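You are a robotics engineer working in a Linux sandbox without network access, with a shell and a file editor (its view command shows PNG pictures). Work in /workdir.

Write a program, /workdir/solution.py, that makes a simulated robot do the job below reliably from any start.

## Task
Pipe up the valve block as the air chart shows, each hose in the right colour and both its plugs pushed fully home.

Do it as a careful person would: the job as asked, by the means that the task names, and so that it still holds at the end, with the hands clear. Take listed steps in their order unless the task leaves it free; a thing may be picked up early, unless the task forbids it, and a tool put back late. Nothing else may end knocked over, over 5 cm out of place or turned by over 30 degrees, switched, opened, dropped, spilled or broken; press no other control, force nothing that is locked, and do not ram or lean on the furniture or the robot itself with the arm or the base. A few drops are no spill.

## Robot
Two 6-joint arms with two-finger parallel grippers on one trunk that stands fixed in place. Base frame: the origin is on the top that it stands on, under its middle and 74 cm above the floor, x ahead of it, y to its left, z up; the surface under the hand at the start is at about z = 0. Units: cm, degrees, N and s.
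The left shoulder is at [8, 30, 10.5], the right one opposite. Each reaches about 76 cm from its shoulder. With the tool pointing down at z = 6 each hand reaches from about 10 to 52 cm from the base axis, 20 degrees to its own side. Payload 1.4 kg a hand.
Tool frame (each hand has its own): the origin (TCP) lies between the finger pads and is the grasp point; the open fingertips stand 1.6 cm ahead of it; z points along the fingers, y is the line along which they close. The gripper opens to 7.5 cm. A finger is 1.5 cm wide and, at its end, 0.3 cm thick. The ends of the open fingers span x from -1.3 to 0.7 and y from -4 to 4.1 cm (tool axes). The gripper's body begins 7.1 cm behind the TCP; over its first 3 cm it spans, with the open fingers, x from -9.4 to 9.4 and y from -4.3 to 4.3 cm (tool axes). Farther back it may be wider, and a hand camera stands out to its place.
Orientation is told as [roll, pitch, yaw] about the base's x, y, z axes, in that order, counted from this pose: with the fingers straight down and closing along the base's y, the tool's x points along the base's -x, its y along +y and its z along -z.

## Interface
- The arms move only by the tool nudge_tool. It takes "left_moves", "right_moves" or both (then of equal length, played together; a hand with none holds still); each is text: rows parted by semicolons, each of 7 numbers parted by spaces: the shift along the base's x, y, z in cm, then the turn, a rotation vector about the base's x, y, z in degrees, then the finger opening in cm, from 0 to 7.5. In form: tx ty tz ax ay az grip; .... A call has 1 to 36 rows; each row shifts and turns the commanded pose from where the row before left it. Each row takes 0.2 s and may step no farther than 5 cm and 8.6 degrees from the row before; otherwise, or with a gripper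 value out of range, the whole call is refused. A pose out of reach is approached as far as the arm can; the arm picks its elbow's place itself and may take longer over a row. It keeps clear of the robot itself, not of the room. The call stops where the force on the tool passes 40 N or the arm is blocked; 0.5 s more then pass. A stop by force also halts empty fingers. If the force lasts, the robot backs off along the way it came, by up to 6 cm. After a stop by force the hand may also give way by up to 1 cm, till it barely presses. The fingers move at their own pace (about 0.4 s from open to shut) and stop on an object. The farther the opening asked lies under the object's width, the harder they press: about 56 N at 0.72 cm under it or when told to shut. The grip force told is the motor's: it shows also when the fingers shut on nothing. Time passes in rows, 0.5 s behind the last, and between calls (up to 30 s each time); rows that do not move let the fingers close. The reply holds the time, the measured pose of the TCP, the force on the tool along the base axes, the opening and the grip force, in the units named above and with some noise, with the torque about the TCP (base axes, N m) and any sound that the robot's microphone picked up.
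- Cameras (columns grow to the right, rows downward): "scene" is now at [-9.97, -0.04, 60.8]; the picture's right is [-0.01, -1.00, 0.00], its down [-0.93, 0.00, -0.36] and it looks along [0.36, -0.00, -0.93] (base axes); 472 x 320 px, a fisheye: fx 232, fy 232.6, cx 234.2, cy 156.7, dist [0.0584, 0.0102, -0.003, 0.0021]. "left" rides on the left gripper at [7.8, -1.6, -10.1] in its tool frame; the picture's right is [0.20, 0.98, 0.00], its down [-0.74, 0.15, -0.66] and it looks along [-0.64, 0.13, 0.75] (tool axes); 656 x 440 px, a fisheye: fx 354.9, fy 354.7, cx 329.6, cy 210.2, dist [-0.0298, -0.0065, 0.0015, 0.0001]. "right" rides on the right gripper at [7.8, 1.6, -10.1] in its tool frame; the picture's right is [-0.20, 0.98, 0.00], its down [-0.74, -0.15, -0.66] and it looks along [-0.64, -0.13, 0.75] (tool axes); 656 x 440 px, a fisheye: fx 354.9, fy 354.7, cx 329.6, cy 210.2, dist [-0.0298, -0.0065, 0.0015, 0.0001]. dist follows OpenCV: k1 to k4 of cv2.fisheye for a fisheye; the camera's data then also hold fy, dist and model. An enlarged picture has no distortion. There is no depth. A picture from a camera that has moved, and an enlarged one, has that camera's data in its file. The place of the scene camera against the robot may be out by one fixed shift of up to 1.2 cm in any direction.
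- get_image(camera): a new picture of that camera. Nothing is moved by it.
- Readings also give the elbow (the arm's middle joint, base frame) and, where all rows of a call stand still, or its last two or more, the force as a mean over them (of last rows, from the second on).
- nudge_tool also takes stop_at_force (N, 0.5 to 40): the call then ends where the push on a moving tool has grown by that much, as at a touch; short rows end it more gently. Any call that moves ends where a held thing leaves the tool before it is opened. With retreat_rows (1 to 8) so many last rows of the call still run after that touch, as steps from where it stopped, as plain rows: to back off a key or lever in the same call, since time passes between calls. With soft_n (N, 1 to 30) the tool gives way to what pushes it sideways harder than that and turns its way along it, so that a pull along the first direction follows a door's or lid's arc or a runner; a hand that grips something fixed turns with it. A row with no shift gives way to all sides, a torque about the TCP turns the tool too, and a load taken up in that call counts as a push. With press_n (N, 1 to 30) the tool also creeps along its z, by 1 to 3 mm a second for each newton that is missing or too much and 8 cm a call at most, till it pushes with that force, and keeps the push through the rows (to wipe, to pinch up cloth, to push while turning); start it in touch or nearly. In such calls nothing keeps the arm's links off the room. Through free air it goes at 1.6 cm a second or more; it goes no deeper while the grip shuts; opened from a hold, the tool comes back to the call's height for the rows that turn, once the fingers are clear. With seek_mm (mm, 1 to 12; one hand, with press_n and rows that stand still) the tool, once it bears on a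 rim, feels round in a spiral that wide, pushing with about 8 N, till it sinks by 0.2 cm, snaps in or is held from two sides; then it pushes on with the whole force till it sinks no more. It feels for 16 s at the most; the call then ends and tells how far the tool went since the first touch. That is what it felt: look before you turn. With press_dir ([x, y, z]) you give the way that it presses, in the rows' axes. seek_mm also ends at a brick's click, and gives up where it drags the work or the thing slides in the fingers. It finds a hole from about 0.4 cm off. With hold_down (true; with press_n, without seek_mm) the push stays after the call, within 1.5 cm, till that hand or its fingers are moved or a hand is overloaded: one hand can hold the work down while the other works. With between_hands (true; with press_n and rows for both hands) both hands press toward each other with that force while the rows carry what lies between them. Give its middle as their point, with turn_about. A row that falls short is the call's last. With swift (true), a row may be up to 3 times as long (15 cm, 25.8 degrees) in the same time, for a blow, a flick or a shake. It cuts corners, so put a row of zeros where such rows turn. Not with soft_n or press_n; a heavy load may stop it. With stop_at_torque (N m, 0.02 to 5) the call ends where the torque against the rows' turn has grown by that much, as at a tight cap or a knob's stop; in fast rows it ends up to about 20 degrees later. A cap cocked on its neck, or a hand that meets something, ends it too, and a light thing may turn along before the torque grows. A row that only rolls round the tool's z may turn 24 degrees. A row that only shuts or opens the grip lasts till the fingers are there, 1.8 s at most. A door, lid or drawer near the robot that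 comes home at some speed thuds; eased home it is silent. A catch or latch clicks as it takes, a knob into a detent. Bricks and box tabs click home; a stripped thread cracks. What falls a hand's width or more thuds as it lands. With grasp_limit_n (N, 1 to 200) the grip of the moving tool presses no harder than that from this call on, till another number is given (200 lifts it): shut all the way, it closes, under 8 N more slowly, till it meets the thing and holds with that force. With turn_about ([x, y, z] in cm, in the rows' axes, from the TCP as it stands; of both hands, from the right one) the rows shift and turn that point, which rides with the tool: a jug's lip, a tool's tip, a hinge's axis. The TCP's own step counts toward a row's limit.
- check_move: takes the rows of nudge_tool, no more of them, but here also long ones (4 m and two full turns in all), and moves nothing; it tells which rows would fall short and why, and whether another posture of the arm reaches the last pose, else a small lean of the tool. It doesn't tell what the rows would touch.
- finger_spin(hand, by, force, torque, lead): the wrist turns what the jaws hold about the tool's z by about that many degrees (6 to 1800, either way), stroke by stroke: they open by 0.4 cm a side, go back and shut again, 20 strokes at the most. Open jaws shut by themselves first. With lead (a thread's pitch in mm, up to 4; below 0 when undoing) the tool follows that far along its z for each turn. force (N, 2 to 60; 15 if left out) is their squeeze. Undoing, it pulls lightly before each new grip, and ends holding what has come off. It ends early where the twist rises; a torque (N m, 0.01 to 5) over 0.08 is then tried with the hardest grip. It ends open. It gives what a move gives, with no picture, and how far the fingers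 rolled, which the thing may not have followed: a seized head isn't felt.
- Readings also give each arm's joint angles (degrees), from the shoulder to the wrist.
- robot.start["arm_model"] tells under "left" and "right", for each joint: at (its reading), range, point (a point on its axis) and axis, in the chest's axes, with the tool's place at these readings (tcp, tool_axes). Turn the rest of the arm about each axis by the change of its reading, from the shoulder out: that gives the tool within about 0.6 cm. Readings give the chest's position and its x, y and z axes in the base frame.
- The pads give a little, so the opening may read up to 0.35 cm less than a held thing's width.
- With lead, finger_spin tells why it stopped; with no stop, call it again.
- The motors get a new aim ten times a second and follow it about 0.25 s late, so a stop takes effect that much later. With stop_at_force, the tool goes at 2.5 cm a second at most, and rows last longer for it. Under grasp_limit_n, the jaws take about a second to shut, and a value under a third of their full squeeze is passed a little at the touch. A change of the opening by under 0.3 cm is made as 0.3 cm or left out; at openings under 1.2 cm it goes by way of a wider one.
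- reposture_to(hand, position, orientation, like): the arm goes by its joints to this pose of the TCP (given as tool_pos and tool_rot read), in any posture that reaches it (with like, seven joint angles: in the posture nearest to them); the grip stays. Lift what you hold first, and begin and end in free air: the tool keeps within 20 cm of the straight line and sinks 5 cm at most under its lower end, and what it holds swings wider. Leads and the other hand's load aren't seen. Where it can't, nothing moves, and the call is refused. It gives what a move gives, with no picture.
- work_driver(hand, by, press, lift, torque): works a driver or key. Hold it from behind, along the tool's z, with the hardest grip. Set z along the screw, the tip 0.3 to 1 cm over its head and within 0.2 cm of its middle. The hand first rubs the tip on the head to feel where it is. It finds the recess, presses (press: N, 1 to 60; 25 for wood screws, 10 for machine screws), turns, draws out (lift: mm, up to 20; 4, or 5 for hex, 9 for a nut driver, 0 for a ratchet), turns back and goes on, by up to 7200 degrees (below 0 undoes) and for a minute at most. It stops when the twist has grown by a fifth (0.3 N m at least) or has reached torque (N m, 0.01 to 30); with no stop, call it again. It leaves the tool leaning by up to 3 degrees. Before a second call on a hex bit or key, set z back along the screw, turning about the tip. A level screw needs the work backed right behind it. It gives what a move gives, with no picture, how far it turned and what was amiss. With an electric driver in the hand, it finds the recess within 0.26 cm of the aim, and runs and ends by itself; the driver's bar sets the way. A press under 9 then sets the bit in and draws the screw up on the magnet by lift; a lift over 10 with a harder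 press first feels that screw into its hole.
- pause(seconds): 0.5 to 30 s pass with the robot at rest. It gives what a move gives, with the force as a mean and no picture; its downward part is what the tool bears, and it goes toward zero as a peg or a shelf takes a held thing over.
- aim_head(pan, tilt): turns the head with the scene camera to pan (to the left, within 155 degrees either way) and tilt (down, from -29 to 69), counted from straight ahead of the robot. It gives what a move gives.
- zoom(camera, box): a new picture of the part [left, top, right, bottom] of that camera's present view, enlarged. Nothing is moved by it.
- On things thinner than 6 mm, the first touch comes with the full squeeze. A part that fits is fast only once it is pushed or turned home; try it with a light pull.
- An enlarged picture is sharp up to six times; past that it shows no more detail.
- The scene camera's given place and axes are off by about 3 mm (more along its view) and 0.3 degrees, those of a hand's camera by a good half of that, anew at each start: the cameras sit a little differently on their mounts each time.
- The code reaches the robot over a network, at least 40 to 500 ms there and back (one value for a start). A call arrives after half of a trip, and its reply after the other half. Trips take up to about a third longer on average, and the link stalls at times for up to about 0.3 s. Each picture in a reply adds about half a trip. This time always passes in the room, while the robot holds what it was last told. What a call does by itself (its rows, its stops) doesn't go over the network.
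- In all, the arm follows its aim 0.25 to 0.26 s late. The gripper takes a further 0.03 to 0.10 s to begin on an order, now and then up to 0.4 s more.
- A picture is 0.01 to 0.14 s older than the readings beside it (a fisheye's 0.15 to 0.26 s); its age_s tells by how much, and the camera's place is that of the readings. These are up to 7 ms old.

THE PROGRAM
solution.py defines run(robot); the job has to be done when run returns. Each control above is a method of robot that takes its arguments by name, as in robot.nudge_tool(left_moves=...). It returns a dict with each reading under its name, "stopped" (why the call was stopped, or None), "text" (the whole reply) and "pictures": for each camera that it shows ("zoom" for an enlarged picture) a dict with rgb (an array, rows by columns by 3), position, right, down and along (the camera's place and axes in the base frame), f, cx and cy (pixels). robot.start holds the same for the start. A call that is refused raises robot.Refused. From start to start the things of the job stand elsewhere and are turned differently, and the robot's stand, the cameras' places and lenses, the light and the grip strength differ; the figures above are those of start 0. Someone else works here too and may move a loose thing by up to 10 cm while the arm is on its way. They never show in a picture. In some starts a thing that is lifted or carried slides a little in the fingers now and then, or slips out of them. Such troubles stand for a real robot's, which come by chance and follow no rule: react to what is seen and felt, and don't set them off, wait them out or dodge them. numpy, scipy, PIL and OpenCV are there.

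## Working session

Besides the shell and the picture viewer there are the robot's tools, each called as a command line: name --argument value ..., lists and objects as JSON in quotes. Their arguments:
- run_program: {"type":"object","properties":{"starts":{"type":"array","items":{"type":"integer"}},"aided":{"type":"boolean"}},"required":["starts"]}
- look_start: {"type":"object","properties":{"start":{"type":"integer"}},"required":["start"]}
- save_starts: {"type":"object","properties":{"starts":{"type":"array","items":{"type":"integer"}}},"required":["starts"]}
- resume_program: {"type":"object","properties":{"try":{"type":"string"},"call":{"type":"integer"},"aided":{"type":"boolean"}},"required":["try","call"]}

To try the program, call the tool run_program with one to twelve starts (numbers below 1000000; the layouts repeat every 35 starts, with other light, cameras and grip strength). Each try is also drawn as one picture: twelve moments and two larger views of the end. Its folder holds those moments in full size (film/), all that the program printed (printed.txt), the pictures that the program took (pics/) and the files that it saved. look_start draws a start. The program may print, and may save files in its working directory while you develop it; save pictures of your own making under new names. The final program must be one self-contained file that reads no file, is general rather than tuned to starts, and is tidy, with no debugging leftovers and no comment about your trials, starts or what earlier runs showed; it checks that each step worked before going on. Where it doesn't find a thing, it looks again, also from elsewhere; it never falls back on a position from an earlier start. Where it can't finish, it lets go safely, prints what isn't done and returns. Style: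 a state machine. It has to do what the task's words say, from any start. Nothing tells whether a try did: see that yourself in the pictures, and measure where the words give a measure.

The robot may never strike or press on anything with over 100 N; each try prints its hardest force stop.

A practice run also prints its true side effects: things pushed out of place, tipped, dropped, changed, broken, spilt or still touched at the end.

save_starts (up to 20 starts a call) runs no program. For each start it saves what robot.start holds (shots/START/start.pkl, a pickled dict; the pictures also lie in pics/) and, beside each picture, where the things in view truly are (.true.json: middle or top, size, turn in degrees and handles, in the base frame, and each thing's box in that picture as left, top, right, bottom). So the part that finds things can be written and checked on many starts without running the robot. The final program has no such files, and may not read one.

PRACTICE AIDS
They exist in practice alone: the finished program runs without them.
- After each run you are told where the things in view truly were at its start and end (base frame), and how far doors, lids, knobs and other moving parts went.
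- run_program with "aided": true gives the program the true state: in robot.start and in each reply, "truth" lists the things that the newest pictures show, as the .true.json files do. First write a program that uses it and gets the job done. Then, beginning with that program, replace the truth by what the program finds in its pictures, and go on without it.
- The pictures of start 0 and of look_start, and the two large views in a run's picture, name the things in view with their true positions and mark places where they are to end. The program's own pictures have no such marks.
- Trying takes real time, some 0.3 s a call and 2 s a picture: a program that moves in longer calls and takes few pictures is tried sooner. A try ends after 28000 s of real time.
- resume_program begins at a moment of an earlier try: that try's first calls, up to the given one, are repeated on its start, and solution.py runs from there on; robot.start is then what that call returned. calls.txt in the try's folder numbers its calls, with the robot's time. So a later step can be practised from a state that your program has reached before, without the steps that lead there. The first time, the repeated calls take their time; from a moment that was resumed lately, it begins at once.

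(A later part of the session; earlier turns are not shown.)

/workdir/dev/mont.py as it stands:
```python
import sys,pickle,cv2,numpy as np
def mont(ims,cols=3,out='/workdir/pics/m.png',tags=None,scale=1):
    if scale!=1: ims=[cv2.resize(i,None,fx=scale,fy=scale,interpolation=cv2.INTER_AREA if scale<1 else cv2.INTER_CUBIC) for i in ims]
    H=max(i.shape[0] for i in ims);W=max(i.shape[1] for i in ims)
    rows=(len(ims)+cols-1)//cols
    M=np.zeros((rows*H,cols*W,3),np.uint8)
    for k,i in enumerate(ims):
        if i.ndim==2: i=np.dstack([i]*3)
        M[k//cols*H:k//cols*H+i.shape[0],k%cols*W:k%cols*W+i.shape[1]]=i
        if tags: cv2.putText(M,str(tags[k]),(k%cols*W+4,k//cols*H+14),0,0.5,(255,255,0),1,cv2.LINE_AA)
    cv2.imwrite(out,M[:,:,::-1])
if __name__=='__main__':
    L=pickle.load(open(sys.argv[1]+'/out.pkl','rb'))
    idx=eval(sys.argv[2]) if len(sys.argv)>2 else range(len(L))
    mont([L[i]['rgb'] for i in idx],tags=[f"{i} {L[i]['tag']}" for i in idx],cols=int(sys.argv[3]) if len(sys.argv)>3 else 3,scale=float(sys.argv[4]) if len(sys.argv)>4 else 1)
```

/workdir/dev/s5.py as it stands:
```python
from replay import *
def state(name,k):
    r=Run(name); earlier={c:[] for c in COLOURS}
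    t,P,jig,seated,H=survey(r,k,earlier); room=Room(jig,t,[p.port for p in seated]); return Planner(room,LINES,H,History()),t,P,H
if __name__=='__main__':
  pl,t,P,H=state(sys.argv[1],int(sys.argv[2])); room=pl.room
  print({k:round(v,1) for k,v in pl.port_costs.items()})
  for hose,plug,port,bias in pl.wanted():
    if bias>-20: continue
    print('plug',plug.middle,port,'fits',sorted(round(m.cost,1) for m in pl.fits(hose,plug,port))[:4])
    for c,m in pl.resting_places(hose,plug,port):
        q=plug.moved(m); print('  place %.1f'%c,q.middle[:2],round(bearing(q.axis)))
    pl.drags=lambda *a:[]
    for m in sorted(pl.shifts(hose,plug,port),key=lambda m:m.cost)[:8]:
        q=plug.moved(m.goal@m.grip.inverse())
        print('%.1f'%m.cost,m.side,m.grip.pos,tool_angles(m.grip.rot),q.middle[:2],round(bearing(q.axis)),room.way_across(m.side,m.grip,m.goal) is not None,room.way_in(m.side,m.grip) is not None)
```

run_program --starts '[295,294,289,288,286,290,291,292,293,296,297,299]'

```text
start 295: the program ran to its end; ended at 976 s after 560 calls; force stops 0; side effects: none; picture: runs/024_start295/film.png
truly, at the start (base frame, cm): blue air hose middle [32.6, 19.5, 0.3]; blue hose plug middle [31.1, 38.5, 0.7], turned -177.0 degrees; blue hose plug middle [34.1, 0.5, 0.7], turned 5.0 degrees; blue air hose middle [17.8, 13.5, 0.3]; blue hose plug middle [23.2, 31.7, 0.7], turned 163.0 degrees; blue hose plug middle [12.5, -4.8, 0.7], turned -16.0 degrees; orange air hose middle [18.3, -12.5, 0.5]; orange hose plug middle [17.3, 6.5, 0.6], turned 1.0 degrees; orange hose plug middle [19.4, -31.6, 0.7], turned -169.0 degrees; orange air hose middle [21.0, -20.4, 0.3]; orange hose plug middle [25.6, -2.0, 0.7], turned 162.0 degrees; orange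 hose plug middle [16.4, -38.9, 0.7], turned -13.0 degrees; white air hose middle [27.6, 5.3, 0.3]; white hose plug middle [27.4, 29.8, 0.7], turned 1.0 degrees; white hose plug middle [27.8, -19.3, 0.7], turned 1.0 degrees; blue stock tote middle [32.0, 60.0, 3.8], turned -90.0 degrees
truly, at the end (base frame, cm): blue air hose middle [26.8, 13.1, 3.0]; blue hose plug middle [36.8, 18.0, 4.5], turned -90.0 degrees; blue hose plug middle [36.8, 8.0, 4.5], turned -90.0 degrees; blue air hose middle [28.1, 14.4, 3.0]; blue hose plug middle [36.8, 4.0, 4.5], turned 91.0 degrees; orange air hose middle [27.0, -13.1, 2.6]; orange hose plug middle [36.8, -18.0, 4.5], turned -90.0 degrees; orange air hose middle [27.7, -13.5, 3.1]; orange hose plug middle [36.8, -4.0, 4.5], turned -89.0 degrees; orange hose plug middle [36.8, -23.0, 4.5], turned -90.0 degrees; white air hose middle [28.6, -15.5, 3.3]; white hose plug middle [36.8, 0.0, 4.5], turned -90.0 degrees; white hose plug middle [36.8, -33.5, 4.5], turned -90.0 degrees
All hoses are fitted.

start 294: the program ran to its end; ended at 1193 s after 610 calls; force stops 0; side effects: none; picture: runs/024_start294/film.png
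truly, at the start (base frame, cm): blue air hose middle [19.2, 22.2, 1.1]; blue hose plug middle [23.3, 40.8, 0.6], turned 168.0 degrees; blue hose plug middle [15.2, 3.6, 0.7], turned -12.0 degrees; blue air hose middle [20.2, 29.0, 0.5]; blue hose plug middle [14.2, 47.1, 0.6], turned -161.0 degrees; blue hose plug middle [27.4, 11.4, 0.7], turned 18.0 degrees; orange air hose middle [21.9, -7.6, 0.4]; orange hose plug middle [16.2, 10.5, 0.6], turned 22.0 degrees; orange hose plug middle [24.6, -26.4, 0.6], turned -176.0 degrees; orange air hose middle [29.0, -16.2, 0.3]; orange hose plug middle [28.5, 2.9, 0.7], turned 172.0 degrees; orange hose plug middle [29.4, -35.2, 0.7], turned 1.0 degrees; white air hose middle [24.3, 14.3, 0.4]; white hose plug middle [27.4, 38.6, 0.7], turned -7.0 degrees; white hose plug middle [21.2, -10.1, 0.7], turned -131.0 degrees; blue stock tote middle [32.0, -50.0, 3.8], turned -90.0 degrees
truly, at the end (base frame, cm): blue air hose middle [26.8, 23.2, 3.3]; blue hose plug middle [36.8, 18.0, 4.5], turned 90.0 degrees; blue air hose middle [28.3, 23.9, 2.8]; blue hose plug middle [36.8, 35.0, 4.5], turned 90.0 degrees; blue hose plug middle [36.8, 14.0, 4.5], turned 91.0 degrees; orange air hose middle [28.0, -4.4, 2.8]; orange hose plug middle [36.8, 6.0, 4.5], turned -89.0 degrees; orange hose plug middle [36.8, -13.0, 4.5], turned -91.0 degrees; orange air hose middle [27.4, -5.3, 3.4]; orange hose plug middle [36.8, 2.0, 4.5], turned 90.0 degrees; orange hose plug middle [36.8, -8.0, 4.5], turned -90.0 degrees; white air hose middle [27.5, -6.1, 2.6]; white hose plug middle [36.8, 10.0, 4.5], turned -79.0 degrees; white hose plug middle [36.8, -23.5, 4.5], turned -90.0 degrees
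All hoses are fitted.

start 289: the program ran to its end; ended at 2045 s after 1139 calls; force stops 0; side effects: none; picture: runs/024_start289/film.png
truly, at the start (base frame, cm): blue air hose middle [33.5, 22.2, 0.4]; blue hose plug middle [32.6, 41.2, 0.6], turned -177.0 degrees; blue hose plug middle [34.8, 3.2, 0.7], turned 4.0 degrees; blue air hose middle [20.7, 30.9, 0.3]; blue hose plug middle [25.7, 49.2, 0.7], turned -19.0 degrees; blue hose plug middle [16.8, 12.3, 0.7], turned 165.0 degrees; orange air hose middle [32.0, -20.9, 0.4]; orange hose plug middle [30.5, -1.9, 1.2], turned 173.0 degrees; orange hose plug middle [34.6, -39.7, 0.6], turned 7.0 degrees; orange air hose middle [28.5, -10.4, 0.5]; orange hose plug middle [33.2, 7.9, 0.9], turned -26.0 degrees; orange hose plug middle [26.9, -29.3, 0.6], turned 178.0 degrees; white air hose middle [28.1, 10.5, 0.3]; white hose plug middle [23.3, 34.6, 0.7], turned 10.0 degrees; white hose plug middle [33.2, -13.5, 0.7], turned 10.0 degrees; blue stock tote middle [32.0, -55.0, 3.8], turned -90.0 degrees
truly, at the end (base frame, cm): blue air hose middle [27.0, 18.5, 2.6]; blue hose plug middle [36.8, 13.0, 4.5], turned -91.0 degrees; blue air hose middle [27.9, 19.4, 3.3]; blue hose plug middle [36.8, 9.0, 4.5], turned -90.0 degrees; orange air hose middle [27.1, -7.6, 2.2]; orange hose plug middle [36.8, -3.0, 4.5], turned 89.0 degrees; orange hose plug middle [36.8, -13.0, 4.5], turned 92.0 degrees; orange air hose middle [27.7, -8.4, 2.7]; orange hose plug middle [36.8, 1.0, 4.5], turned -89.0 degrees; orange hose plug middle [36.8, -18.0, 4.5], turned -91.0 degrees; white air hose middle [24.5, -6.4, 2.3]; white hose plug middle [36.8, 5.0, 4.5], turned 91.0 degrees; white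 hose plug middle [29.0, -16.9, 0.7], turned -27.0 degrees
Stopping, as too many moves have failed. Not done: white hose.

start 288: the program ran to its end; ended at 1356 s after 685 calls; force stops 0; side effects: none; picture: runs/024_start288/film.png
truly, at the start (base frame, cm): blue air hose middle [30.9, 28.2, 0.3]; blue hose plug middle [27.8, 47.0, 0.7], turned -172.0 degrees; blue hose plug middle [34.1, 9.4, 0.7], turned 10.0 degrees; blue air hose middle [15.6, 27.5, 0.5]; blue hose plug middle [13.8, 46.5, 0.6], turned -174.0 degrees; blue hose plug middle [18.1, 8.6, 0.7], turned 0.0 degrees; orange air hose middle [27.6, -1.2, 0.3]; orange hose plug middle [24.6, 17.6, 0.7], turned -172.0 degrees; orange hose plug middle [30.6, -20.0, 0.7], turned 10.0 degrees; orange air hose middle [13.9, 5.2, 0.3]; orange hose plug middle [15.1, 24.3, 0.7], turned -1.0 degrees; orange hose plug middle [12.8, -13.8, 0.7], turned 0.0 degrees; white air hose middle [17.4, 19.7, 0.3]; white hose plug middle [20.7, 44.1, 0.7], turned -7.0 degrees; white hose plug middle [14.2, -4.6, 0.7], turned -7.0 degrees; blue stock tote middle [32.0, -45.0, 3.8], turned -90.0 degrees
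truly, at the end (base frame, cm): blue air hose middle [27.3, 26.6, 2.9]; blue air hose middle [29.5, 27.0, 4.1]; blue hose plug middle [36.8, 40.0, 4.5], turned 90.0 degrees; blue hose plug middle [36.8, 19.0, 4.5], turned 93.0 degrees; orange air hose middle [26.9, 2.3, 2.5]; orange hose plug middle [36.8, 7.0, 4.5], turned -90.0 degrees; orange hose plug middle [36.8, -3.0, 4.5], turned -90.0 degrees; orange air hose middle [27.6, 1.5, 3.1]; orange hose plug middle [36.8, 11.0, 4.5], turned -90.0 degrees; orange hose plug middle [36.8, -8.0, 4.5], turned -91.0 degrees; white air hose middle [29.5, 1.2, 3.9]; white hose plug middle [36.8, 15.0, 4.5], turned 92.0 degrees; white hose plug middle [36.8, -18.5, 4.5], turned -91.0 degrees
All hoses are fitted.

start 286: the program ran to its end; ended at 1230 s after 611 calls; force stops 0; side effects: none; picture: runs/024_start286/film.png
truly, at the start (base frame, cm): blue air hose middle [33.0, 21.5, 0.3]; blue hose plug middle [34.3, 40.5, 0.7], turned 1.0 degrees; blue hose plug middle [31.2, 2.6, 0.7], turned 156.0 degrees; blue air hose middle [31.4, 28.5, 0.6]; blue hose plug middle [28.7, 47.4, 0.6], turned -175.0 degrees; blue hose plug middle [35.7, 10.0, 0.7], turned 10.0 degrees; orange air hose middle [21.7, -11.9, 0.3]; orange hose plug middle [22.0, 7.1, 0.7], turned 178.0 degrees; orange hose plug middle [21.4, -30.9, 0.7], turned 0.0 degrees; orange air hose middle [30.1, -24.9, 0.3]; orange hose plug middle [32.7, -6.0, 0.7], turned 171.0 degrees; orange hose plug middle [27.7, -43.8, 0.7], turned -7.0 degrees; white air hose middle [18.1, -6.2, 0.3]; white hose plug middle [19.7, 18.2, 0.7], turned -3.0 degrees; white hose plug middle [16.7, -30.8, 0.7], turned -3.0 degrees; blue stock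 tote middle [32.0, 60.0, 3.8], turned -90.0 degrees
truly, at the end (base frame, cm): blue air hose middle [28.0, 14.4, 3.2]; blue hose plug middle [36.8, 25.0, 4.5], turned -90.0 degrees; blue hose plug middle [36.8, 4.0, 4.5], turned -90.0 degrees; blue air hose middle [26.8, 13.2, 3.3]; blue hose plug middle [36.8, 18.0, 4.5], turned 90.0 degrees; blue hose plug middle [36.8, 8.0, 4.5], turned 91.0 degrees; orange air hose middle [26.8, -12.8, 3.0]; orange hose plug middle [36.8, -18.0, 4.5], turned -90.0 degrees; orange air hose middle [27.7, -13.4, 3.0]; orange hose plug middle [36.8, -23.0, 4.5], turned -93.0 degrees; white air hose middle [27.5, -16.7, 2.2]; white hose plug middle [36.8, 0.0, 4.5], turned 87.0 degrees; white hose plug middle [36.8, -33.5, 4.5], turned -90.0 degrees
All hoses are fitted.

start 290: the program ran to its end; ended at 1101 s after 562 calls; force stops 0; side effects: none; picture: runs/024_start290/film.png
truly, at the start (base frame, cm): blue air hose middle [32.2, 39.0, 0.3]; blue hose plug middle [31.5, 58.0, 0.7], turned -179.0 degrees; blue hose plug middle [33.0, 20.0, 0.7], turned 3.0 degrees; blue air hose middle [21.0, 35.7, 0.3]; blue hose plug middle [18.4, 54.5, 0.7], turned -173.0 degrees; blue hose plug middle [23.8, 16.8, 0.7], turned 9.0 degrees; orange air hose middle [30.4, -16.6, 0.3]; orange hose plug middle [31.8, 2.4, 0.7], turned 174.0 degrees; orange hose plug middle [29.0, -35.6, 0.7], turned -4.0 degrees; orange air hose middle [25.6, -13.7, 0.3]; orange hose plug middle [27.7, 5.3, 0.7], turned 173.0 degrees; orange hose plug middle [23.6, -32.6, 0.7], turned -6.0 degrees; white air hose middle [18.0, 9.1, 0.3]; white hose plug middle [18.4, -15.5, 0.7], turned 1.0 degrees; blue stock tote middle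 [32.0, -50.0, 3.8], turned -90.0 degrees; blue stock tote middle [62.0, -50.0, 3.8], turned -90.0 degrees
truly, at the end (base frame, cm): blue air hose middle [26.9, 23.0, 3.0]; blue hose plug middle [36.8, 28.0, 4.5], turned 87.0 degrees; blue hose plug middle [36.8, 18.0, 4.5], turned 91.0 degrees; blue air hose middle [28.1, 24.6, 3.0]; blue hose plug middle [36.8, 35.0, 4.5], turned 87.0 degrees; blue hose plug middle [36.8, 14.0, 4.5], turned -91.0 degrees; orange air hose middle [26.9, -2.8, 2.8]; orange hose plug middle [36.8, 2.0, 4.5], turned 85.0 degrees; orange hose plug middle [36.8, -8.0, 4.5], turned -91.0 degrees; orange air hose middle [27.6, -3.5, 3.5]; orange hose plug middle [36.8, 6.0, 4.5], turned -90.0 degrees; orange hose plug middle [36.8, -13.0, 4.5], turned -90.0 degrees; white air hose middle [27.5, -6.8, 2.1]; white hose plug middle [36.8, -23.5, 4.5], turned -91.0 degrees
All hoses are fitted.

start 291: the program ran to its end; ended at 1028 s after 575 calls; force stops 0; side effects: none; picture: runs/024_start291/film.png
truly, at the start (base frame, cm): blue air hose middle [30.9, 27.6, 0.3]; blue hose plug middle [32.9, 46.6, 0.7], turned 173.0 degrees; blue hose plug middle [28.9, 8.7, 0.7], turned -5.0 degrees; blue air hose middle [14.1, 16.8, 0.3]; blue hose plug middle [11.2, -2.0, 0.7], turned -11.0 degrees; orange air hose middle [31.7, -18.9, 0.3]; orange hose plug middle [31.2, 0.1, 0.7], turned -180.0 degrees; orange hose plug middle [32.2, -37.9, 0.7], turned 2.0 degrees; orange air hose middle [16.2, -12.7, 0.5]; orange hose plug middle [22.1, 5.2, 0.7], turned 156.0 degrees; white air hose middle [18.1, -11.5, 0.3]; white hose plug middle [16.2, 12.9, 0.7], turned 5.0 degrees; white hose plug middle [20.1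, -36.0, 0.7], turned 5.0 degrees; blue stock tote middle [32.0, 60.0, 3.8], turned -90.0 degrees; blue stock tote middle [62.0, 60.0, 3.8], turned -90.0 degrees; blue stock tote middle [32.0, -60.0, 3.8], turned -90.0 degrees
truly, at the end (base frame, cm): blue air hose middle [26.9, 13.1, 2.6]; blue hose plug middle [36.8, 18.0, 4.5], turned -89.0 degrees; blue hose plug middle [36.8, 8.0, 4.5], turned 97.0 degrees; blue air hose middle [28.0, 14.4, 3.4]; blue hose plug middle [36.8, 25.0, 4.5], turned -90.0 degrees; blue hose plug middle [36.8, 4.0, 4.5], turned -98.0 degrees; orange air hose middle [27.8, -13.4, 2.6]; orange hose plug middle [36.8, -23.0, 4.5], turned -90.0 degrees; orange air hose middle [26.9, -12.8, 2.7]; orange hose plug middle [36.8, -18.0, 4.5], turned 92.0 degrees; white air hose middle [27.2, -16.9, 3.2]; white hose plug middle [36.8, 0.0, 4.5], turned 91.0 degrees; white hose plug middle [36.8, -33.5, 4.5], turned 91.0 degrees
All hoses are fitted.

start 292: the program ran to its end; ended at 842 s after 574 calls; force stops 0; side effects: none; picture: runs/024_start292/film.png
truly, at the start (base frame, cm): blue air hose middle [34.8, 24.3, 0.3]; blue hose plug middle [36.3, 43.3, 0.7], turned 175.0 degrees; blue hose plug middle [33.5, 5.3, 0.7], turned -4.0 degrees; blue air hose middle [25.3, 27.1, 0.3]; blue hose plug middle [24.1, 46.1, 0.7], turned -178.0 degrees; blue hose plug middle [26.6, 8.1, 0.7], turned 4.0 degrees; orange air hose middle [32.3, -22.5, 0.3]; orange hose plug middle [30.5, -3.6, 0.7], turned -176.0 degrees; orange hose plug middle [34.2, -41.5, 0.7], turned 6.0 degrees; orange air hose middle [23.3, -25.7, 0.3]; orange hose plug middle [26.5, -6.9, 0.7], turned 169.0 degrees; orange hose plug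 middle [20.1, -44.5, 0.7], turned -9.0 degrees; white air hose middle [17.7, -3.3, 0.3]; white hose plug middle [15.2, 21.2, 0.7], turned 7.0 degrees; white hose plug middle [20.3, -27.7, 0.7], turned 6.0 degrees; blue stock tote middle [32.0, 60.0, 3.8], turned -90.0 degrees
truly, at the end (base frame, cm): blue air hose middle [26.9, 13.1, 3.0]; blue hose plug middle [36.8, 18.0, 4.5], turned 88.0 degrees; blue hose plug middle [36.8, 8.0, 4.5], turned 90.0 degrees; blue air hose middle [28.0, 14.6, 3.0]; blue hose plug middle [36.8, 25.0, 4.5], turned -85.0 degrees; blue hose plug middle [36.8, 4.0, 4.5], turned -90.0 degrees; orange air hose middle [26.8, -12.7, 3.1]; orange hose plug middle [36.8, -8.0, 4.5], turned 89.0 degrees; orange hose plug middle [36.8, -18.0, 4.5], turned -90.0 degrees; orange air hose middle [27.7, -13.6, 2.9]; orange hose plug middle [36.8, -4.0, 4.5], turned -90.0 degrees; orange hose plug middle [36.8, -23.0, 4.5], turned -92.0 degrees; white air hose middle [27.5, -16.7, 2.1]; white hose plug middle [36.8, 0.0, 4.5], turned -87.0 degrees; white hose plug middle [36.8, -33.5, 4.5], turned -94.0 degrees
All hoses are fitted.

start 293: the program ran to its end; ended at 1284 s after 729 calls; force stops 0; side effects: none; picture: runs/024_start293/film.png
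truly, at the start (base frame, cm): blue air hose middle [19.0, 12.0, 0.3]; blue hose plug middle [19.9, 31.0, 0.7], turned 176.0 degrees; blue hose plug middle [18.2, -7.1, 0.7], turned -2.0 degrees; blue air hose middle [15.3, 17.1, 0.3]; blue hose plug middle [14.9, -1.9, 0.7], turned -1.0 degrees; orange air hose middle [33.4, -15.7, 0.3]; orange hose plug middle [34.0, 3.4, 0.7], turned 177.0 degrees; orange hose plug middle [32.9, -34.7, 0.7], turned -1.0 degrees; orange air hose middle [13.2, -14.1, 0.3]; orange hose plug middle [13.6, 5.0, 0.7], turned 178.0 degrees; white air hose middle [22.5, -1.6, 0.3]; white hose plug middle [23.1, 23.0, 0.7], turned -1.0 degrees; white hose plug middle [22.0, -26.1, 0.7], turned -1.0 degrees; blue stock tote middle [32.0, 60.0, 3.8], turned -90.0 degrees; blue stock tote middle [62.0, 60.0, 3.8], turned -90.0 degrees; blue stock tote middle [32.0, -60.0, 3.8], turned -90.0 degrees
truly, at the end (base frame, cm): blue air hose middle [26.9, 13.2, 2.7]; blue hose plug middle [36.8, 18.0, 4.5], turned -90.0 degrees; blue hose plug middle [36.8, 8.0, 4.5], turned -90.0 degrees; blue air hose middle [28.0, 14.4, 3.4]; blue hose plug middle [36.9, 25.0, 4.5], turned -90.0 degrees; blue hose plug middle [36.8, 4.0, 4.5], turned -91.0 degrees; orange air hose middle [26.9, -12.7, 2.9]; orange hose plug middle [36.8, -18.0, 4.5], turned 91.0 degrees; orange air hose middle [28.1, -14.6, 2.7]; orange hose plug middle [36.8, -23.0, 4.5], turned -91.0 degrees; white air hose middle [27.6, -16.8, 2.1]; white hose plug middle [36.8, 0.0, 4.5], turned 84.0 degrees; white hose plug middle [36.8, -33.5, 4.5], turned -91.0 degrees
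All hoses are fitted.

start 296: the program ran to its end; ended at 1136 s after 663 calls; force stops 0; side effects: none; picture: runs/024_start296/film.png
truly, at the start (base frame, cm): blue air hose middle [33.7, 23.3, 0.3]; blue hose plug middle [33.1, 42.3, 0.7], turned -179.0 degrees; blue hose plug middle [34.4, 4.3, 0.7], turned 3.0 degrees; blue air hose middle [21.3, 25.3, 0.3]; blue hose plug middle [26.0, 6.8, 0.7], turned 15.0 degrees; orange air hose middle [31.8, -23.1, 0.3]; orange hose plug middle [31.5, -4.0, 0.7], turned 180.0 degrees; orange hose plug middle [32.1, -42.1, 0.7], turned 1.0 degrees; orange air hose middle [16.9, -17.4, 0.3]; orange hose plug middle [15.4, 1.6, 0.7], turned -177.0 degrees; orange hose plug middle [18.4, -36.4, 0.7], turned 5.0 degrees; white air hose middle [19.8, 5.5, 0.3]; white hose plug middle [17.8, 29.9, 0.7], turned 5.0 degrees; white hose plug middle [21.9, -19.0, 0.7], turned 5.0 degrees; blue stock tote middle [32.0, 60.0, 3.8], turned -90.0 degrees; blue stock tote middle [62.0, 60.0, 3.8], turned -90.0 degrees
truly, at the end (base frame, cm): blue air hose middle [27.9, 12.0, 3.2]; blue air hose middle [27.9, 14.2, 3.2]; orange air hose middle [27.7, -13.4, 2.9]; orange hose plug middle [36.8, -23.0, 4.5], turned -92.0 degrees; orange air hose middle [26.8, -12.8, 3.0]; orange hose plug middle [36.8, -8.0, 4.5], turned -51.0 degrees; orange hose plug middle [36.8, -18.0, 4.5], turned -90.0 degrees; white air hose middle [27.5, -16.7, 2.1]; white hose plug middle [36.8, -33.5, 4.5], turned -92.0 degrees
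All hoses are fitted.

start 297: the program ran to its end; ended at 1158 s after 602 calls; force stops 0; side effects: none; picture: runs/024_start297/film.png
truly, at the start (base frame, cm): blue air hose middle [31.9, 24.1, 0.3]; blue hose plug middle [29.7, 43.1, 0.7], turned -175.0 degrees; blue hose plug middle [34.2, 5.2, 0.7], turned 7.0 degrees; blue air hose middle [24.8, 22.1, 0.3]; blue hose plug middle [26.2, 41.1, 0.7], turned 175.0 degrees; blue hose plug middle [23.4, 3.1, 0.7], turned -4.0 degrees; orange air hose middle [19.2, -13.3, 0.6]; orange hose plug middle [13.6, 4.8, 0.6], turned 18.0 degrees; orange hose plug middle [22.1, -32.0, 0.6], turned -177.0 degrees; orange air hose middle [28.1, -23.8, 0.3]; orange hose plug middle [32.5, -5.2, 0.7], turned 165.0 degrees; orange hose plug middle [23.8, -42.3, 0.7], turned -13.0 degrees; white air hose middle [17.6, -10.8, 0.3]; white hose plug middle [22.1, 13.3, 0.7], turned 176.0 degrees; blue stock tote middle [32.0, 60.0, 3.8], turned -90.0 degrees; blue stock tote middle [62.0, 60.0, 3.8], turned -90.0 degrees
truly, at the end (base frame, cm): blue air hose middle [26.9, 13.2, 2.7]; blue air hose middle [28.0, 14.5, 3.3]; orange air hose middle [27.6, -13.5, 3.3]; orange hose plug middle [36.8, -23.0, 4.5], turned -90.0 degrees; orange air hose middle [26.9, -13.0, 2.9]; orange hose plug middle [36.8, -18.0, 4.5], turned -98.0 degrees; white air hose middle [27.4, -16.6, 2.7]; white hose plug middle [36.8, -33.5, 4.5], turned -88.0 degrees
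All hoses are fitted.

start 299: the program ran to its end; ended at 1178 s after 609 calls; force stops 0; side effects: none; picture: runs/024_start299/film.png
truly, at the start (base frame, cm): blue air hose middle [18.4, 13.9, 0.3]; blue hose plug middle [21.9, 32.7, 0.7], turned 169.0 degrees; blue hose plug middle [15.1, -4.8, 0.7], turned -10.0 degrees; blue air hose middle [28.9, 22.0, 0.3]; blue hose plug middle [34.8, 40.2, 0.7], turned 161.0 degrees; blue hose plug middle [23.0, 3.9, 0.7], turned -18.0 degrees; orange air hose middle [26.2, -20.0, 0.3]; orange hose plug middle [30.4, -1.4, 0.7], turned 168.0 degrees; orange hose plug middle [22.1, -38.6, 0.7], turned -12.0 degrees; orange air hose middle [19.3, -21.9, 0.4]; orange hose plug middle [28.1, -5.0, 0.6], turned 151.0 degrees; white air hose middle [20.8, -3.8, 0.5]; white hose plug middle [21.8, 20.7, 0.7], turned 172.0 degrees; white hose plug middle [23.2, -28.0, 0.8], turned -148.0 degrees; blue stock tote middle [32.0, 60.0, 3.8], turned -90.0 degrees; blue stock tote middle [62.0, 60.0, 3.8], turned -90.0 degrees
truly, at the end (base frame, cm): blue air hose middle [28.1, 14.4, 3.0]; blue air hose middle [26.8, 13.1, 3.1]; orange air hose middle [26.9, -12.9, 3.1]; orange hose plug middle [36.8, -18.0, 4.5], turned 91.0 degrees; orange air hose middle [27.7, -13.8, 3.0]; orange hose plug middle [36.8, -23.0, 4.5], turned -90.0 degrees; white air hose middle [27.4, -16.6, 2.7]; white hose plug middle [36.8, -33.5, 4.5], turned 90.0 degrees
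All hoses are fitted.
```

View /workdir/runs/024_start289/film.png

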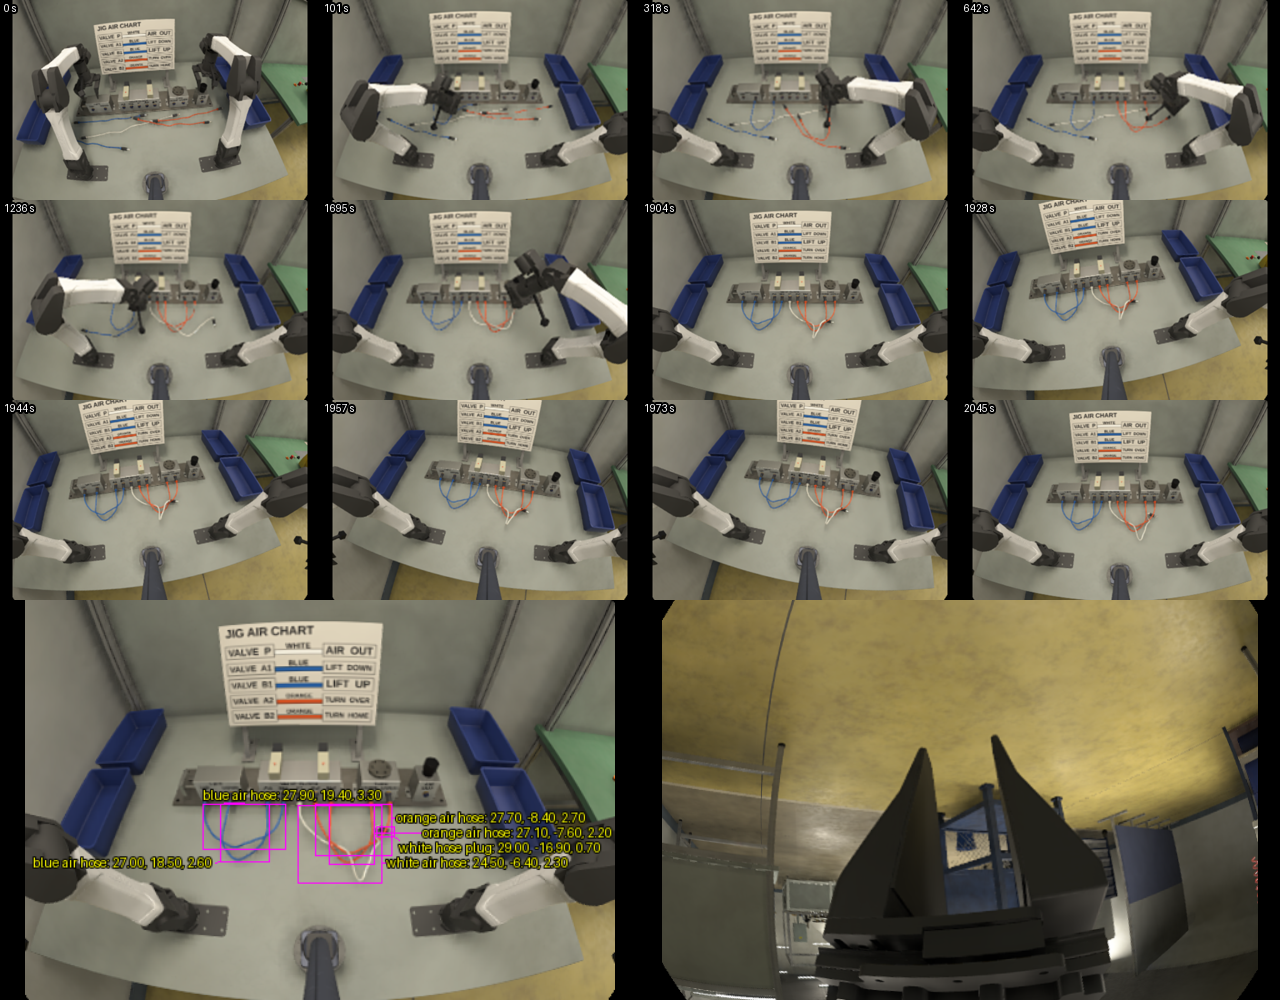

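```bash
cd /workdir/runs/024_start289; ls | head; ls pics | wc -l; ls pics | head -20; wc -l calls.txt; head -30 calls.txt | cut -c1-200
```

```text
calls.txt
film
film.png
pics
printed.txt
solution.py
1018
000_left.json
000_left.png
000_right.json
000_right.png
000_scene.json
000_scene.png
005_scene.json
005_scene.png
006_zoom.json
006_zoom.png
007_zoom.json
007_zoom.png
008_zoom.json
008_zoom.png
009_zoom.json
009_zoom.png
010_zoom.json
010_zoom.png
011_zoom.json
011_zoom.png
1139 calls.txt
1 7.3 s nudge_tool
2 8.4 s aim_head
3 9.5 s pause
4 9.6 s get_image
5 9.7 s zoom
6 9.8 s zoom
7 10.0 s zoom
8 10.3 s zoom
9 10.5 s zoom
10 10.6 s zoom
11 10.8 s zoom
12 11.6 s zoom
13 11.7 s zoom
14 11.8 s zoom
15 22.9 s nudge_tool
16 25.3 s nudge_tool
17 25.4 s get_image
18 25.6 s zoom
19 27.7 s nudge_tool
20 27.8 s zoom
21 29.6 s nudge_tool
22 29.6 s zoom
23 31.0 s nudge_tool
24 32.6 s nudge_tool
25 33.8 s nudge_tool
26 45.2 s nudge_tool
27 45.4 s get_image
28 48.0 s nudge_tool
29 48.1 s zoom
30 48.8 s get_image
```

```bash
cd /workdir/dev; cat lib.py; cat m3.py; cat /workdir/runs/024_start289/pics/012_zoom.json; cat src/p4_*.py
```

```text
import glob,pickle,sys,time
sys.path.insert(0,'/workdir/dev')
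from mont import mont
def note(*a): pass
for _f in sorted(glob.glob('/workdir/dev/src/p*.py')): exec(compile(open(_f).read(),_f,'exec'))
np.set_printoptions(precision=2,suppress=True,linewidth=170)
def load(r): return pickle.load(open(glob.glob('/workdir/runs/'+r)[0]+'/out.pkl','rb'))
def u8(i,g=1.): return (255*np.clip(i/255,0,1)**g).astype(np.uint8)
def draw_plug(pic,plug,outline,half=170,g=0.6):
    im=u8(pic.rgb,g).copy(); pts,_=PlugFinder(pic,plug.colour,outline).edges(plug.middle[None],plug.axis[None])
    for q in pic.pixels(pts[0]): cv2.circle(im,tuple((q*8).astype(int)),9,(0,255,0),-1,cv2.LINE_AA,3)
    c=pic.pixels(plug.at(2.7)); 
    return cv2.getRectSubPix(im,(2*half,2*half),(float(c[0]),float(c[1])))
def tool_of(p):
    h=p['cam']; rd=p['read']
    return Pose(np.array(rd[h+'_tool_pos']),Rotation.from_euler('xyz',rd[h+'_tool_rot'],degrees=True).as_matrix()@TOOL_DOWN)
def true_plugs(truth):
    out=[]
    for k,t in enumerate(truth):
        if 'plug' in t['name']: out.append((t['name'].split()[0],np.array(t['centre'])))
    return out
def draw_map(table,pics,hoses=(),plugs=()):
    im=u8(mosaic(pics,table.points),0.8).copy()
    px=lambda p:tuple((((table.flat(np.asarray(p))-table.points[0,0])[1::-1]/MAP_STEP)*8).astype(int))
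    for k,h in enumerate(hoses):
        for q in h.path: cv2.circle(im,px(q),12,[(0,255,0),(255,0,255),(0,255,255),(255,255,0),(255,0,0)][k%5],-1,cv2.LINE_AA,3)
    for p in plugs:
        cv2.line(im,px(p.at(0)),px(p.at(4.5)),(255,0,0),1,cv2.LINE_AA,3); cv2.circle(im,px(p.at(0)),20,(255,0,0),-1,cv2.LINE_AA,3)
    return np.ascontiguousarray(im[::-1,::-1])
class Run:
    def __init__(s,r):
        s.dir=glob.glob('/workdir/runs/'+r)[0]; d=pickle.load(open(s.dir+'/rec.pkl','rb')); s.pics=d['pics']; s.surveys=d['surveys']
        s.files=sorted([f for f in glob.glob(s.dir+'/pics/*.png') if not f.split('/')[-1].startswith('000')],key=lambda f:int(f.split('/')[-1].split('_')[0]))
    def raw(s,i):
        p=dict(s.pics[i]); p['rgb']=cv2.imread(s.files[i])[...,::-1]; return p
    def pic(s,i):
        p=s.raw(i); g=None
        if p['kind']=='zoom':
            j=next((j for j in range(i,-1,-1) if s.pics[j]['kind']==p['cam']),None)
            if j is not None: g=Picture(s.raw(j)).gains
        P=Picture(p,g)
        if p['cam']=='scene' and s.surveys: P.pose=P.pose.shifted(s.surveys[0]['shift'])
        return P
    def show(s,idx,cols=3,scale=1,g=0.7,out='/workdir/pics/m.png'):
        mont([u8(s.pic(i).rgb,g) for i in idx],cols,out,['%d %s'%(i,s.pics[i]['tag']) for i in idx],scale)
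    def map(s,k):
        v=s.surveys[k]; P=[s.pic(i) for i in range(v['pic']-2,v['pic']+1)]; t=TableMap(P,np.array([22,2,0]),23,64)
        H=[Hose([Plug(*p) for p in h['plugs']],h['path']) for h in v['hoses']]
        return draw_map(t,P,H,[p for h in H for p in h.plugs])
def marks_of(r):
    P=[r.pic(i) for i in range(1,8)]; jig=Pose(*r.surveys[0]['jig'])
    return jig,face_landmarks(P[3:6],jig),chart_landmarks(P[6],jig)
def tool_pose(r,i):
    side=r.pics[i]['cam']; return tool_of(r.pics[i])
from s5 import *
ims=[]
for name,k in eval(sys.argv[1]):
    pl,t,P,H=state(name,k); im=draw_map(t,P,H,[p for h in H for p in h.plugs]); m=pl.next_move()
    px=lambda p:(int(im.shape[1]-1-t.cells(p)[0]),int(im.shape[0]-1-t.cells(p)[1]))
    if m:
        cv2.circle(im,px(m.grip.pos),9,(255,255,255),2); cv2.arrowedLine(im,px(m.grip.pos),px(m.goal.pos),(255,255,255),2,tipLength=.1)
        if m.laid: cv2.line(im,px(m.laid.at(0)),px(m.laid.at(4.5)),(0,0,0),4)
    im=im[:,200:1080].copy(); cv2.putText(im,'%s %d %s'%(name,k,'%s %s %.1f %s'%(m.kind,m.side,m.cost,tool_angles(m.grip.rot).round()) if m else None),(5,im.shape[0]-10),0,0.7,(255,255,0),2); ims.append(im)
if len(ims)%2: ims.append(ims[0]*0)
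cv2.imwrite('/workdir/pics/m.png',np.vstack([np.hstack(ims[i:i+2]) for i in range(0,len(ims),2)])[...,::-1])
{"position": [-7.75, 0.0, 62.91], "right": [-0.0002, -1.0, 0.0], "down": [-0.7875, 0.0002, -0.6163], "along": [0.6163, -0.0001, -0.7875], "f": 623.2, "cx": 284.8, "cy": 532.9, "age_s": 0.242}

# ---------------------------------------------------------------- hoses on the table

MAP_STEP, MAP_Z = 0.1, 0.6
DARK = len(COLOURS)
TRACE_STEP = 0.6
SAG_LENGTH = 13.0


def disc(radius):
    return cv2.getStructuringElement(cv2.MORPH_ELLIPSE, (2 * round(radius / MAP_STEP) + 1,) * 2)


class TableMap:
    """Pictures laid flat on the table, as one layer for each hose colour and one for dark bodies."""

    def __init__(self, pictures, centre, half_x, half_y):
        self.eye = pictures[0].pose.pos
        self.points = sheet(np.array([*centre[:2], MAP_Z]), LEFT, AHEAD, half_y, half_x, MAP_STEP)
        rgb = blur(mosaic(pictures, self.points), 0.8)
        grey = brightness(rgb)
        light = grey / (cv2.medianBlur(np.clip(grey, 0, 255).astype(np.uint8), 61) + 1.0)
        plain = ramp(np.ptp(rgb, axis=-1) / (rgb.max(axis=-1) + 12), 0.35, 0.15)
        blue = ramp((rgb[..., 2] - rgb[..., 0]) / (rgb[..., 2] + 12), 0.2, 0.45)
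        self.shade = np.log(grey + 10)
        ridge = cv2.morphologyEx(self.shade, cv2.MORPH_TOPHAT, disc(0.7))
        self.totes = cv2.morphologyEx((blur(blue, 1.5) > 0.3).astype(np.uint8), cv2.MORPH_OPEN, disc(1.5))
        self.layers = np.dstack([blue, hose_orange(rgb), ramp(ridge, 0.08, 0.25) * ramp(light, 1.06, 1.22) * plain,
                                 ramp(light, 0.8, 0.55) * plain]).astype(np.float32)
        self.unseen = (grey < 1).astype(np.uint8)
        self.layers[cv2.dilate(self.totes | self.unseen, disc(0.4)) > 0] = 0.0
        self.unclaimed = np.pad(self.layers[1:-1, 1:-1], ((1, 1), (1, 1), (0, 0)))

    def cells(self, points):
        return (points - self.points[0, 0])[..., 1::-1] / MAP_STEP

    def blank(self, balls):
        """Wipes out what the robot covers; each ball is a middle and a radius."""
        for middle, radius in balls:
            radius *= self.eye[2] / (self.eye[2] - middle[2]) / MAP_STEP
            for layers in (self.layers, self.unclaimed):
                cv2.circle(layers, self.cells(self.flat(middle)).astype(int).tolist(), int(radius), (0, 0, 0, 0), -1)

    def claim_jig(self, jig):
        """Takes the blocks and the bright edge of their plate out of the search for hoses."""
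        x, y, _ = np.moveaxis(jig.local(self.points), -1, 0)
        self.unclaimed[(np.abs(y + 2.0) < 40.0) & (x > 2.0)] = 0.0
        self.unclaimed[(np.abs(y + 2.0) < 40.0) & (np.abs(x + 0.2) < 0.3), COLOURS.index("white")] = 0.0

    def claim(self, hose):
        """Takes a finished hose out of the search for the others."""
        line = cv2.polylines(np.zeros_like(self.totes), [np.int32(self.cells(self.flat(hose.path)))], False, 1, 7)
        self.unclaimed[line > 0, COLOURS.index(hose.colour)] = 0.0

    def covered(self, hose, hoses):
        """The points at which something else lies across a hose.
        Where two of one colour cross, the lower one is the less evenly lit."""
        path = self.flat(hose.path)
        points = np.vstack([path, (path[1:] + path[:-1]) / 2])
        own = self.at(points, self.unclaimed)[:, COLOURS.index(hose.colour)]
        found = [points[(own < 0.25) & (self.at(points).max(axis=1) > 0.5)]]
        for twin in (self.flat(other.path) for other in hoses if other is not hose and other.colour == hose.colour):
            gap = gaps(path, twin)
            crossing = path[[gap.argmin()]]
            if gap.min() < 0.45 and self.mottling(path, crossing) > 1.5 * self.mottling(twin, crossing):
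                found.append(crossing)
        return np.vstack(found)

    def mottling(self, path, point):
        middle = gaps(path, point).argmin()
        near = path[max(middle - 3, 0):middle + 4]
        return np.abs(np.diff(self.at(np.linspace(near[:-1], near[1:], 7), self.shade), axis=0)).sum()

    def at(self, points, layers=None):
        return lookup(self.layers if layers is None else layers, self.cells(points))

    def flat(self, points):
        """Where points above the table show in the map."""
        return self.eye + (points - self.eye) * (self.eye[2] - MAP_Z) / (self.eye[2] - points[..., 2:])

    def raised(self, points, heights):
        return self.eye + (points - self.eye) * (self.eye[2] - heights[:, None]) / (self.eye[2] - MAP_Z)

    def offset_of(self, near, reach):
        """How far things in a smaller map seem moved against this one, and how well they agree."""
        half_x, half_y = np.array(near.layers.shape[:2]) // 2 * MAP_STEP + reach
        around = self.at(sheet(near.points.mean(axis=(0, 1)), LEFT, AHEAD, half_y, half_x, MAP_STEP))
        weights = np.array([1, 1, 1, 0.6], np.float32)
        scores = cv2.matchTemplate(blur(around * weights, 3.5) + 0.004, blur(near.layers * weights, 3.5),
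                                   cv2.TM_CCORR_NORMED, mask=1 - cv2.dilate(near.unseen, disc(1.0)))
        distances = np.linalg.norm(sheet(np.zeros(3), LEFT, AHEAD, reach, reach, MAP_STEP), axis=-1)
        place, score = best_match(np.nan_to_num(scores, posinf=0.0) - 0.004 * distances**2)
        shift = reach - place * MAP_STEP
        return shift[0] * LEFT + shift[1] * AHEAD, score


def find_loose_plugs(table, jig):
    """All that looks like a plug: a dark body with a collar and a hose of one colour behind it."""
    places = table.points[::2, ::2][blur(table.layers[..., DARK], 3.0)[::2, ::2] > 0.35]
    places = places[(jig.local(places)[:, 0] < 1.0) | (np.abs(jig.local(places)[:, 1] + 2.0) > 40.0)]
    if not len(places):
        return []
    axes = heading(np.arange(0.0, 360.0, 7.5))

    def sample(axis, backs, sides, layers=None):
        offsets = (2.8 - np.array(backs))[:, None, None] * axis + np.array(sides)[:, None] * np.cross(UP, axis)
        return table.at(places[:, None, None] + offsets, layers)

    scores = []
    for axis in axes:
        body = sample(axis, (1.8, 2.3, 2.8, 3.3, 3.8), (-0.45, 0, 0.45))
        body = (body[..., DARK] + 0.4 * body[..., :DARK].max(axis=-1)).mean(axis=(1, 2))
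        beside = sample(axis, (1.0, 2.0, 2.8, 3.6), (-1.25, 1.25))[..., DARK].mean(axis=(1, 2))
        collar = sample(axis, (4.35,), (-0.4, 0, 0.4), table.unclaimed)[..., :DARK].mean(axis=(1, 2))
        hose = sample(axis, (5.0, 5.6, 6.2, 6.8), (-0.15, 0.15), table.unclaimed)[..., :DARK].max(axis=2).mean(axis=1)
        scores.append((body * (1 - 0.6 * beside))[:, None] * np.sqrt(collar * hose))
    scores, plugs = np.array(scores), []
    while scores.max() > 0.3:
        turn, place, colour = np.unravel_index(scores.argmax(), scores.shape)
        middle = places[place] + (2.8 - PLUG_LENGTH / 2) * axes[turn]
        plugs.append(Plug(COLOURS[colour], np.append(middle[:2], BODY_R), axes[turn], scores.max()))
        distance = np.linalg.norm(places - places[place], axis=1)
        scores[np.ix_(axes @ axes[turn] > 0.7, distance < 1.3, [colour])] = 0.0
        scores[:, distance < 2.6] *= 1.0 - 0.5 * plugs[-1].score
    return plugs


class Trace:
    """A beam search along all ways that a hose may take from one of its plugs."""

    def __init__(self, table, plug):
        self.table, self.plug = table, plug
        self.own = blur(table.unclaimed[..., COLOURS.index(plug.colour)], 1.0) / 0.9
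        self.evidence = np.clip(np.maximum(self.own, 0.45 * table.layers.max(axis=-1)), 0, 1)
        self.stages = []
        points, angles = table.flat(plug.at(PLUG_LENGTH))[None], np.array([bearing(-plug.axis)])
        costs, turns = np.zeros(1), np.arange(-24.0, 24.1, 6.0)
        for _ in range(round((HOSE_LENGTH[plug.colour] + 9.0) / TRACE_STEP)):
            parents = np.repeat(np.arange(len(costs)), len(turns))
            angles = (angles[:, None] + turns).ravel()
            steps = TRACE_STEP * heading(angles)
            points = points[parents] + steps
            seen = (table.at(points, self.evidence) + table.at(points - steps / 2, self.evidence)) / 2
            costs = (costs[:, None] + (turns / 17.0) ** 2).ravel() + 1.5 * (1 - seen)
            order = np.argsort(costs)
            cells = np.rint(np.column_stack([points[order, :2] / 0.25, angles[order] / 6.0])) @ [1e7, 1e4, 1.0]
            keep = order[np.sort(np.unique(cells, return_index=True)[1])[:900]]
            points, angles, costs = points[keep], angles[keep], costs[keep]
            self.stages.append((points, angles, costs, parents[keep]))

    def path(self, stage, index):
        points = []
        for stage_points, _, _, parents in self.stages[stage::-1]:
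            points.append(stage_points[index])
            index = parents[index]
        return np.array(points[::-1])

    def lifted(self, path, other):
        """The path in space: a hose sags from a fitting down to the table."""
        along = TRACE_STEP * np.arange(1, len(path) + 1)
        heights = np.full(len(path), MAP_Z)
        for plug, distance in ((self.plug, along), (other, along[::-1])):
            if plug is not None and plug.port is not None:
                heights = np.maximum(heights, PORT_Z * np.cos(np.pi / 2 * np.minimum(distance / (SAG_LENGTH + 3.0), 1)))
        return self.table.raised(path, heights)

    def to(self, other):
        """The cost and the path of the best way to another plug."""
        end, angle = self.table.flat(other.at(PLUG_LENGTH)), bearing(other.axis)
        length = HOSE_LENGTH[other.colour] + 1.5 * sum(plug.port is not None for plug in (self.plug, other))
        totals = [costs + np.minimum(np.linalg.norm(points - end, axis=1) / 0.5, 20.0) ** 2
                  + (wrap(angles - angle) / 20.0) ** 2 + (((stage + 1) * TRACE_STEP - length) / 1.5) ** 2
                  for stage, (points, angles, costs, _) in enumerate(self.stages)]
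        stage = int(np.argmin([total.min() for total in totals]))
        return totals[stage].min(), self.lifted(self.path(stage, totals[stage].argmin()), other)

    def open_ended(self):
        """The hose as far as it can be seen."""
        path = self.path(round(HOSE_LENGTH[self.plug.colour] / TRACE_STEP), 0)
        gain = np.cumsum(np.minimum(self.table.at(path, self.own), 1.0) - 0.5)
        path = self.lifted(path[:max(gain.argmax(), 4) + 1], None)
        axis = heading(bearing(path[-1] - path[-4]))
        return Hose([self.plug, Plug(self.plug.colour, path[-1] + axis * PLUG_LENGTH / 2, axis)], path)


@dataclass
class Hose:
    """A hose from its first plug to its second. A plug that is hidden has no score.
    The verdict is 1 if the two surely belong together, -1 if surely not, else 0."""
    plugs: list
    path: np.ndarray
    verdict: int = 0
    covered: np.ndarray = None

    @property
    def colour(self):
        return self.plugs[0].colour

    def loose(self):
        return [plug for plug in self.plugs if plug.port is None]

    def other(self, plug):
        return self.plugs[plug is self.plugs[0]]

    def path_from(self, plug):
        return self.path if plug is self.plugs[0] else self.path[::-1]

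    def same_as(self, other):
        return all(any(plug.same_as(twin) for twin in other.plugs) for plug in self.plugs)


def gaps(points, others):
    """How far each point is from the nearest of the others, as seen from above."""
    return np.linalg.norm(points[:, None, :2] - others[:, :2], axis=-1).min(axis=1)


def folded(first, second):
    """The cost and the path of a hose whose two visible parts meet in a sharp fold."""
    gap = np.linalg.norm(first.path[:, None, :2] - second.path[:, :2], axis=-1)
    length = TRACE_STEP * np.indices(gap.shape).sum(axis=0) + gap
    shared = np.cumsum(np.cumsum(gap < 0.5, axis=0), axis=1)
    costs = 48.0 + 3.0 * gap + 2.0 * shared + ((length + 2.0 - HOSE_LENGTH[first.colour]) / 2.5) ** 2
    i, j = np.unravel_index(costs.argmin(), costs.shape)
    return costs[i, j], np.vstack([first.path[:i + 1], second.path[j::-1]])


def groupings(items, count):
    """All ways to pick up to `count` pairs or single ones from a list."""
    if not items or not count:
        return [[]]
    first, rest = items[0], items[1:]
    ways = groupings(rest, count)
    for second in rest + [None]:
        ways += [[(first, second)] + way for way in groupings([item for item in rest if item != second], count - 1)]
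    return ways


def find_hoses(table, plugs, count, earlier):
    """Joins the plugs of one colour into `count` hoses. Where plugs have not moved, the verdicts
    of the `earlier` look count too. Returns the hoses and all that were considered."""
    traces = [Trace(table, plug) for plug in plugs]
    hoses = {(i, None): trace.open_ended() for i, trace in enumerate(traces)}
    costs = {pair: 70.0 - len(hose.path) * TRACE_STEP / 2 for pair, hose in hoses.items()}
    for i, j in itertools.combinations(range(len(plugs)), 2):
        costs[i, j], path = min(traces[i].to(plugs[j]), folded(hoses[i, None], hoses[j, None]), key=itemgetter(0))
        hoses[i, j] = Hose([plugs[i], plugs[j]], path)
        costs[i, j] -= 8.0 * max((old.verdict for old in earlier if old.same_as(hoses[i, j])), default=0)

    def cost(way):
        used = {index for pair in way for index in pair}
        unused = sum(200.0 if plug.port is not None else 25.0 * plug.score
                     for i, plug in enumerate(plugs) if i not in used)
        shared = sum((gaps(hoses[a].path, hoses[b].path) < 0.4).sum() for a, b in itertools.combinations(way, 2))
        return sum(costs[pair] for pair in way) + 66.0 * (count - len(way)) + unused + 0.8 * max(shared - 5, 0)

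    ways = sorted(((cost(way), way) for way in groupings(list(range(len(plugs))), count)), key=itemgetter(0))
    for pair, hose in hoses.items():
        lead = min(total for total, way in ways if pair not in way) - min(total for total, way in ways if pair in way)
        hose.verdict = int(np.sign(lead)) if abs(lead) > 6.0 else 0
    find_hoses.debug = [(round(float(total), 1), way) for total, way in ways[:3]], costs  # DEV
    return [hoses[pair] for pair in ways[0][1]], list(hoses.values())


def map_hoses(table, jig, lines, seated, earlier):
    """All hoses: first those with both plugs in their fittings, then the rest, colour by colour."""
    hoses, in_port = [], {plug.port: plug for plug in seated}
    table.claim_jig(jig)
    for line in lines:
        if all(port in in_port for port in line.ports):
            first, second = (in_port.pop(port) for port in line.ports)
            hoses.append(Hose([first, second], Trace(table, first).to(second)[1]))
            table.claim(hoses[-1])
    loose = [plug for plug in find_loose_plugs(table, jig)
             if all(np.linalg.norm(plug.middle - table.flat(seat.middle)) > 2.5 for seat in seated)]
    for colour in COLOURS:
        count = sum(line.colour == colour for line in lines) - sum(hose.colour == colour for hose in hoses)
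        plugs = [plug for plug in [*in_port.values(), *loose] if plug.colour == colour][:2 * count + 2]
        if count:
            found, earlier[colour] = find_hoses(table, plugs, count, earlier[colour])
            hoses += found
    for hose in hoses:
        hose.covered = table.covered(hose, hoses)
    return hoses
```

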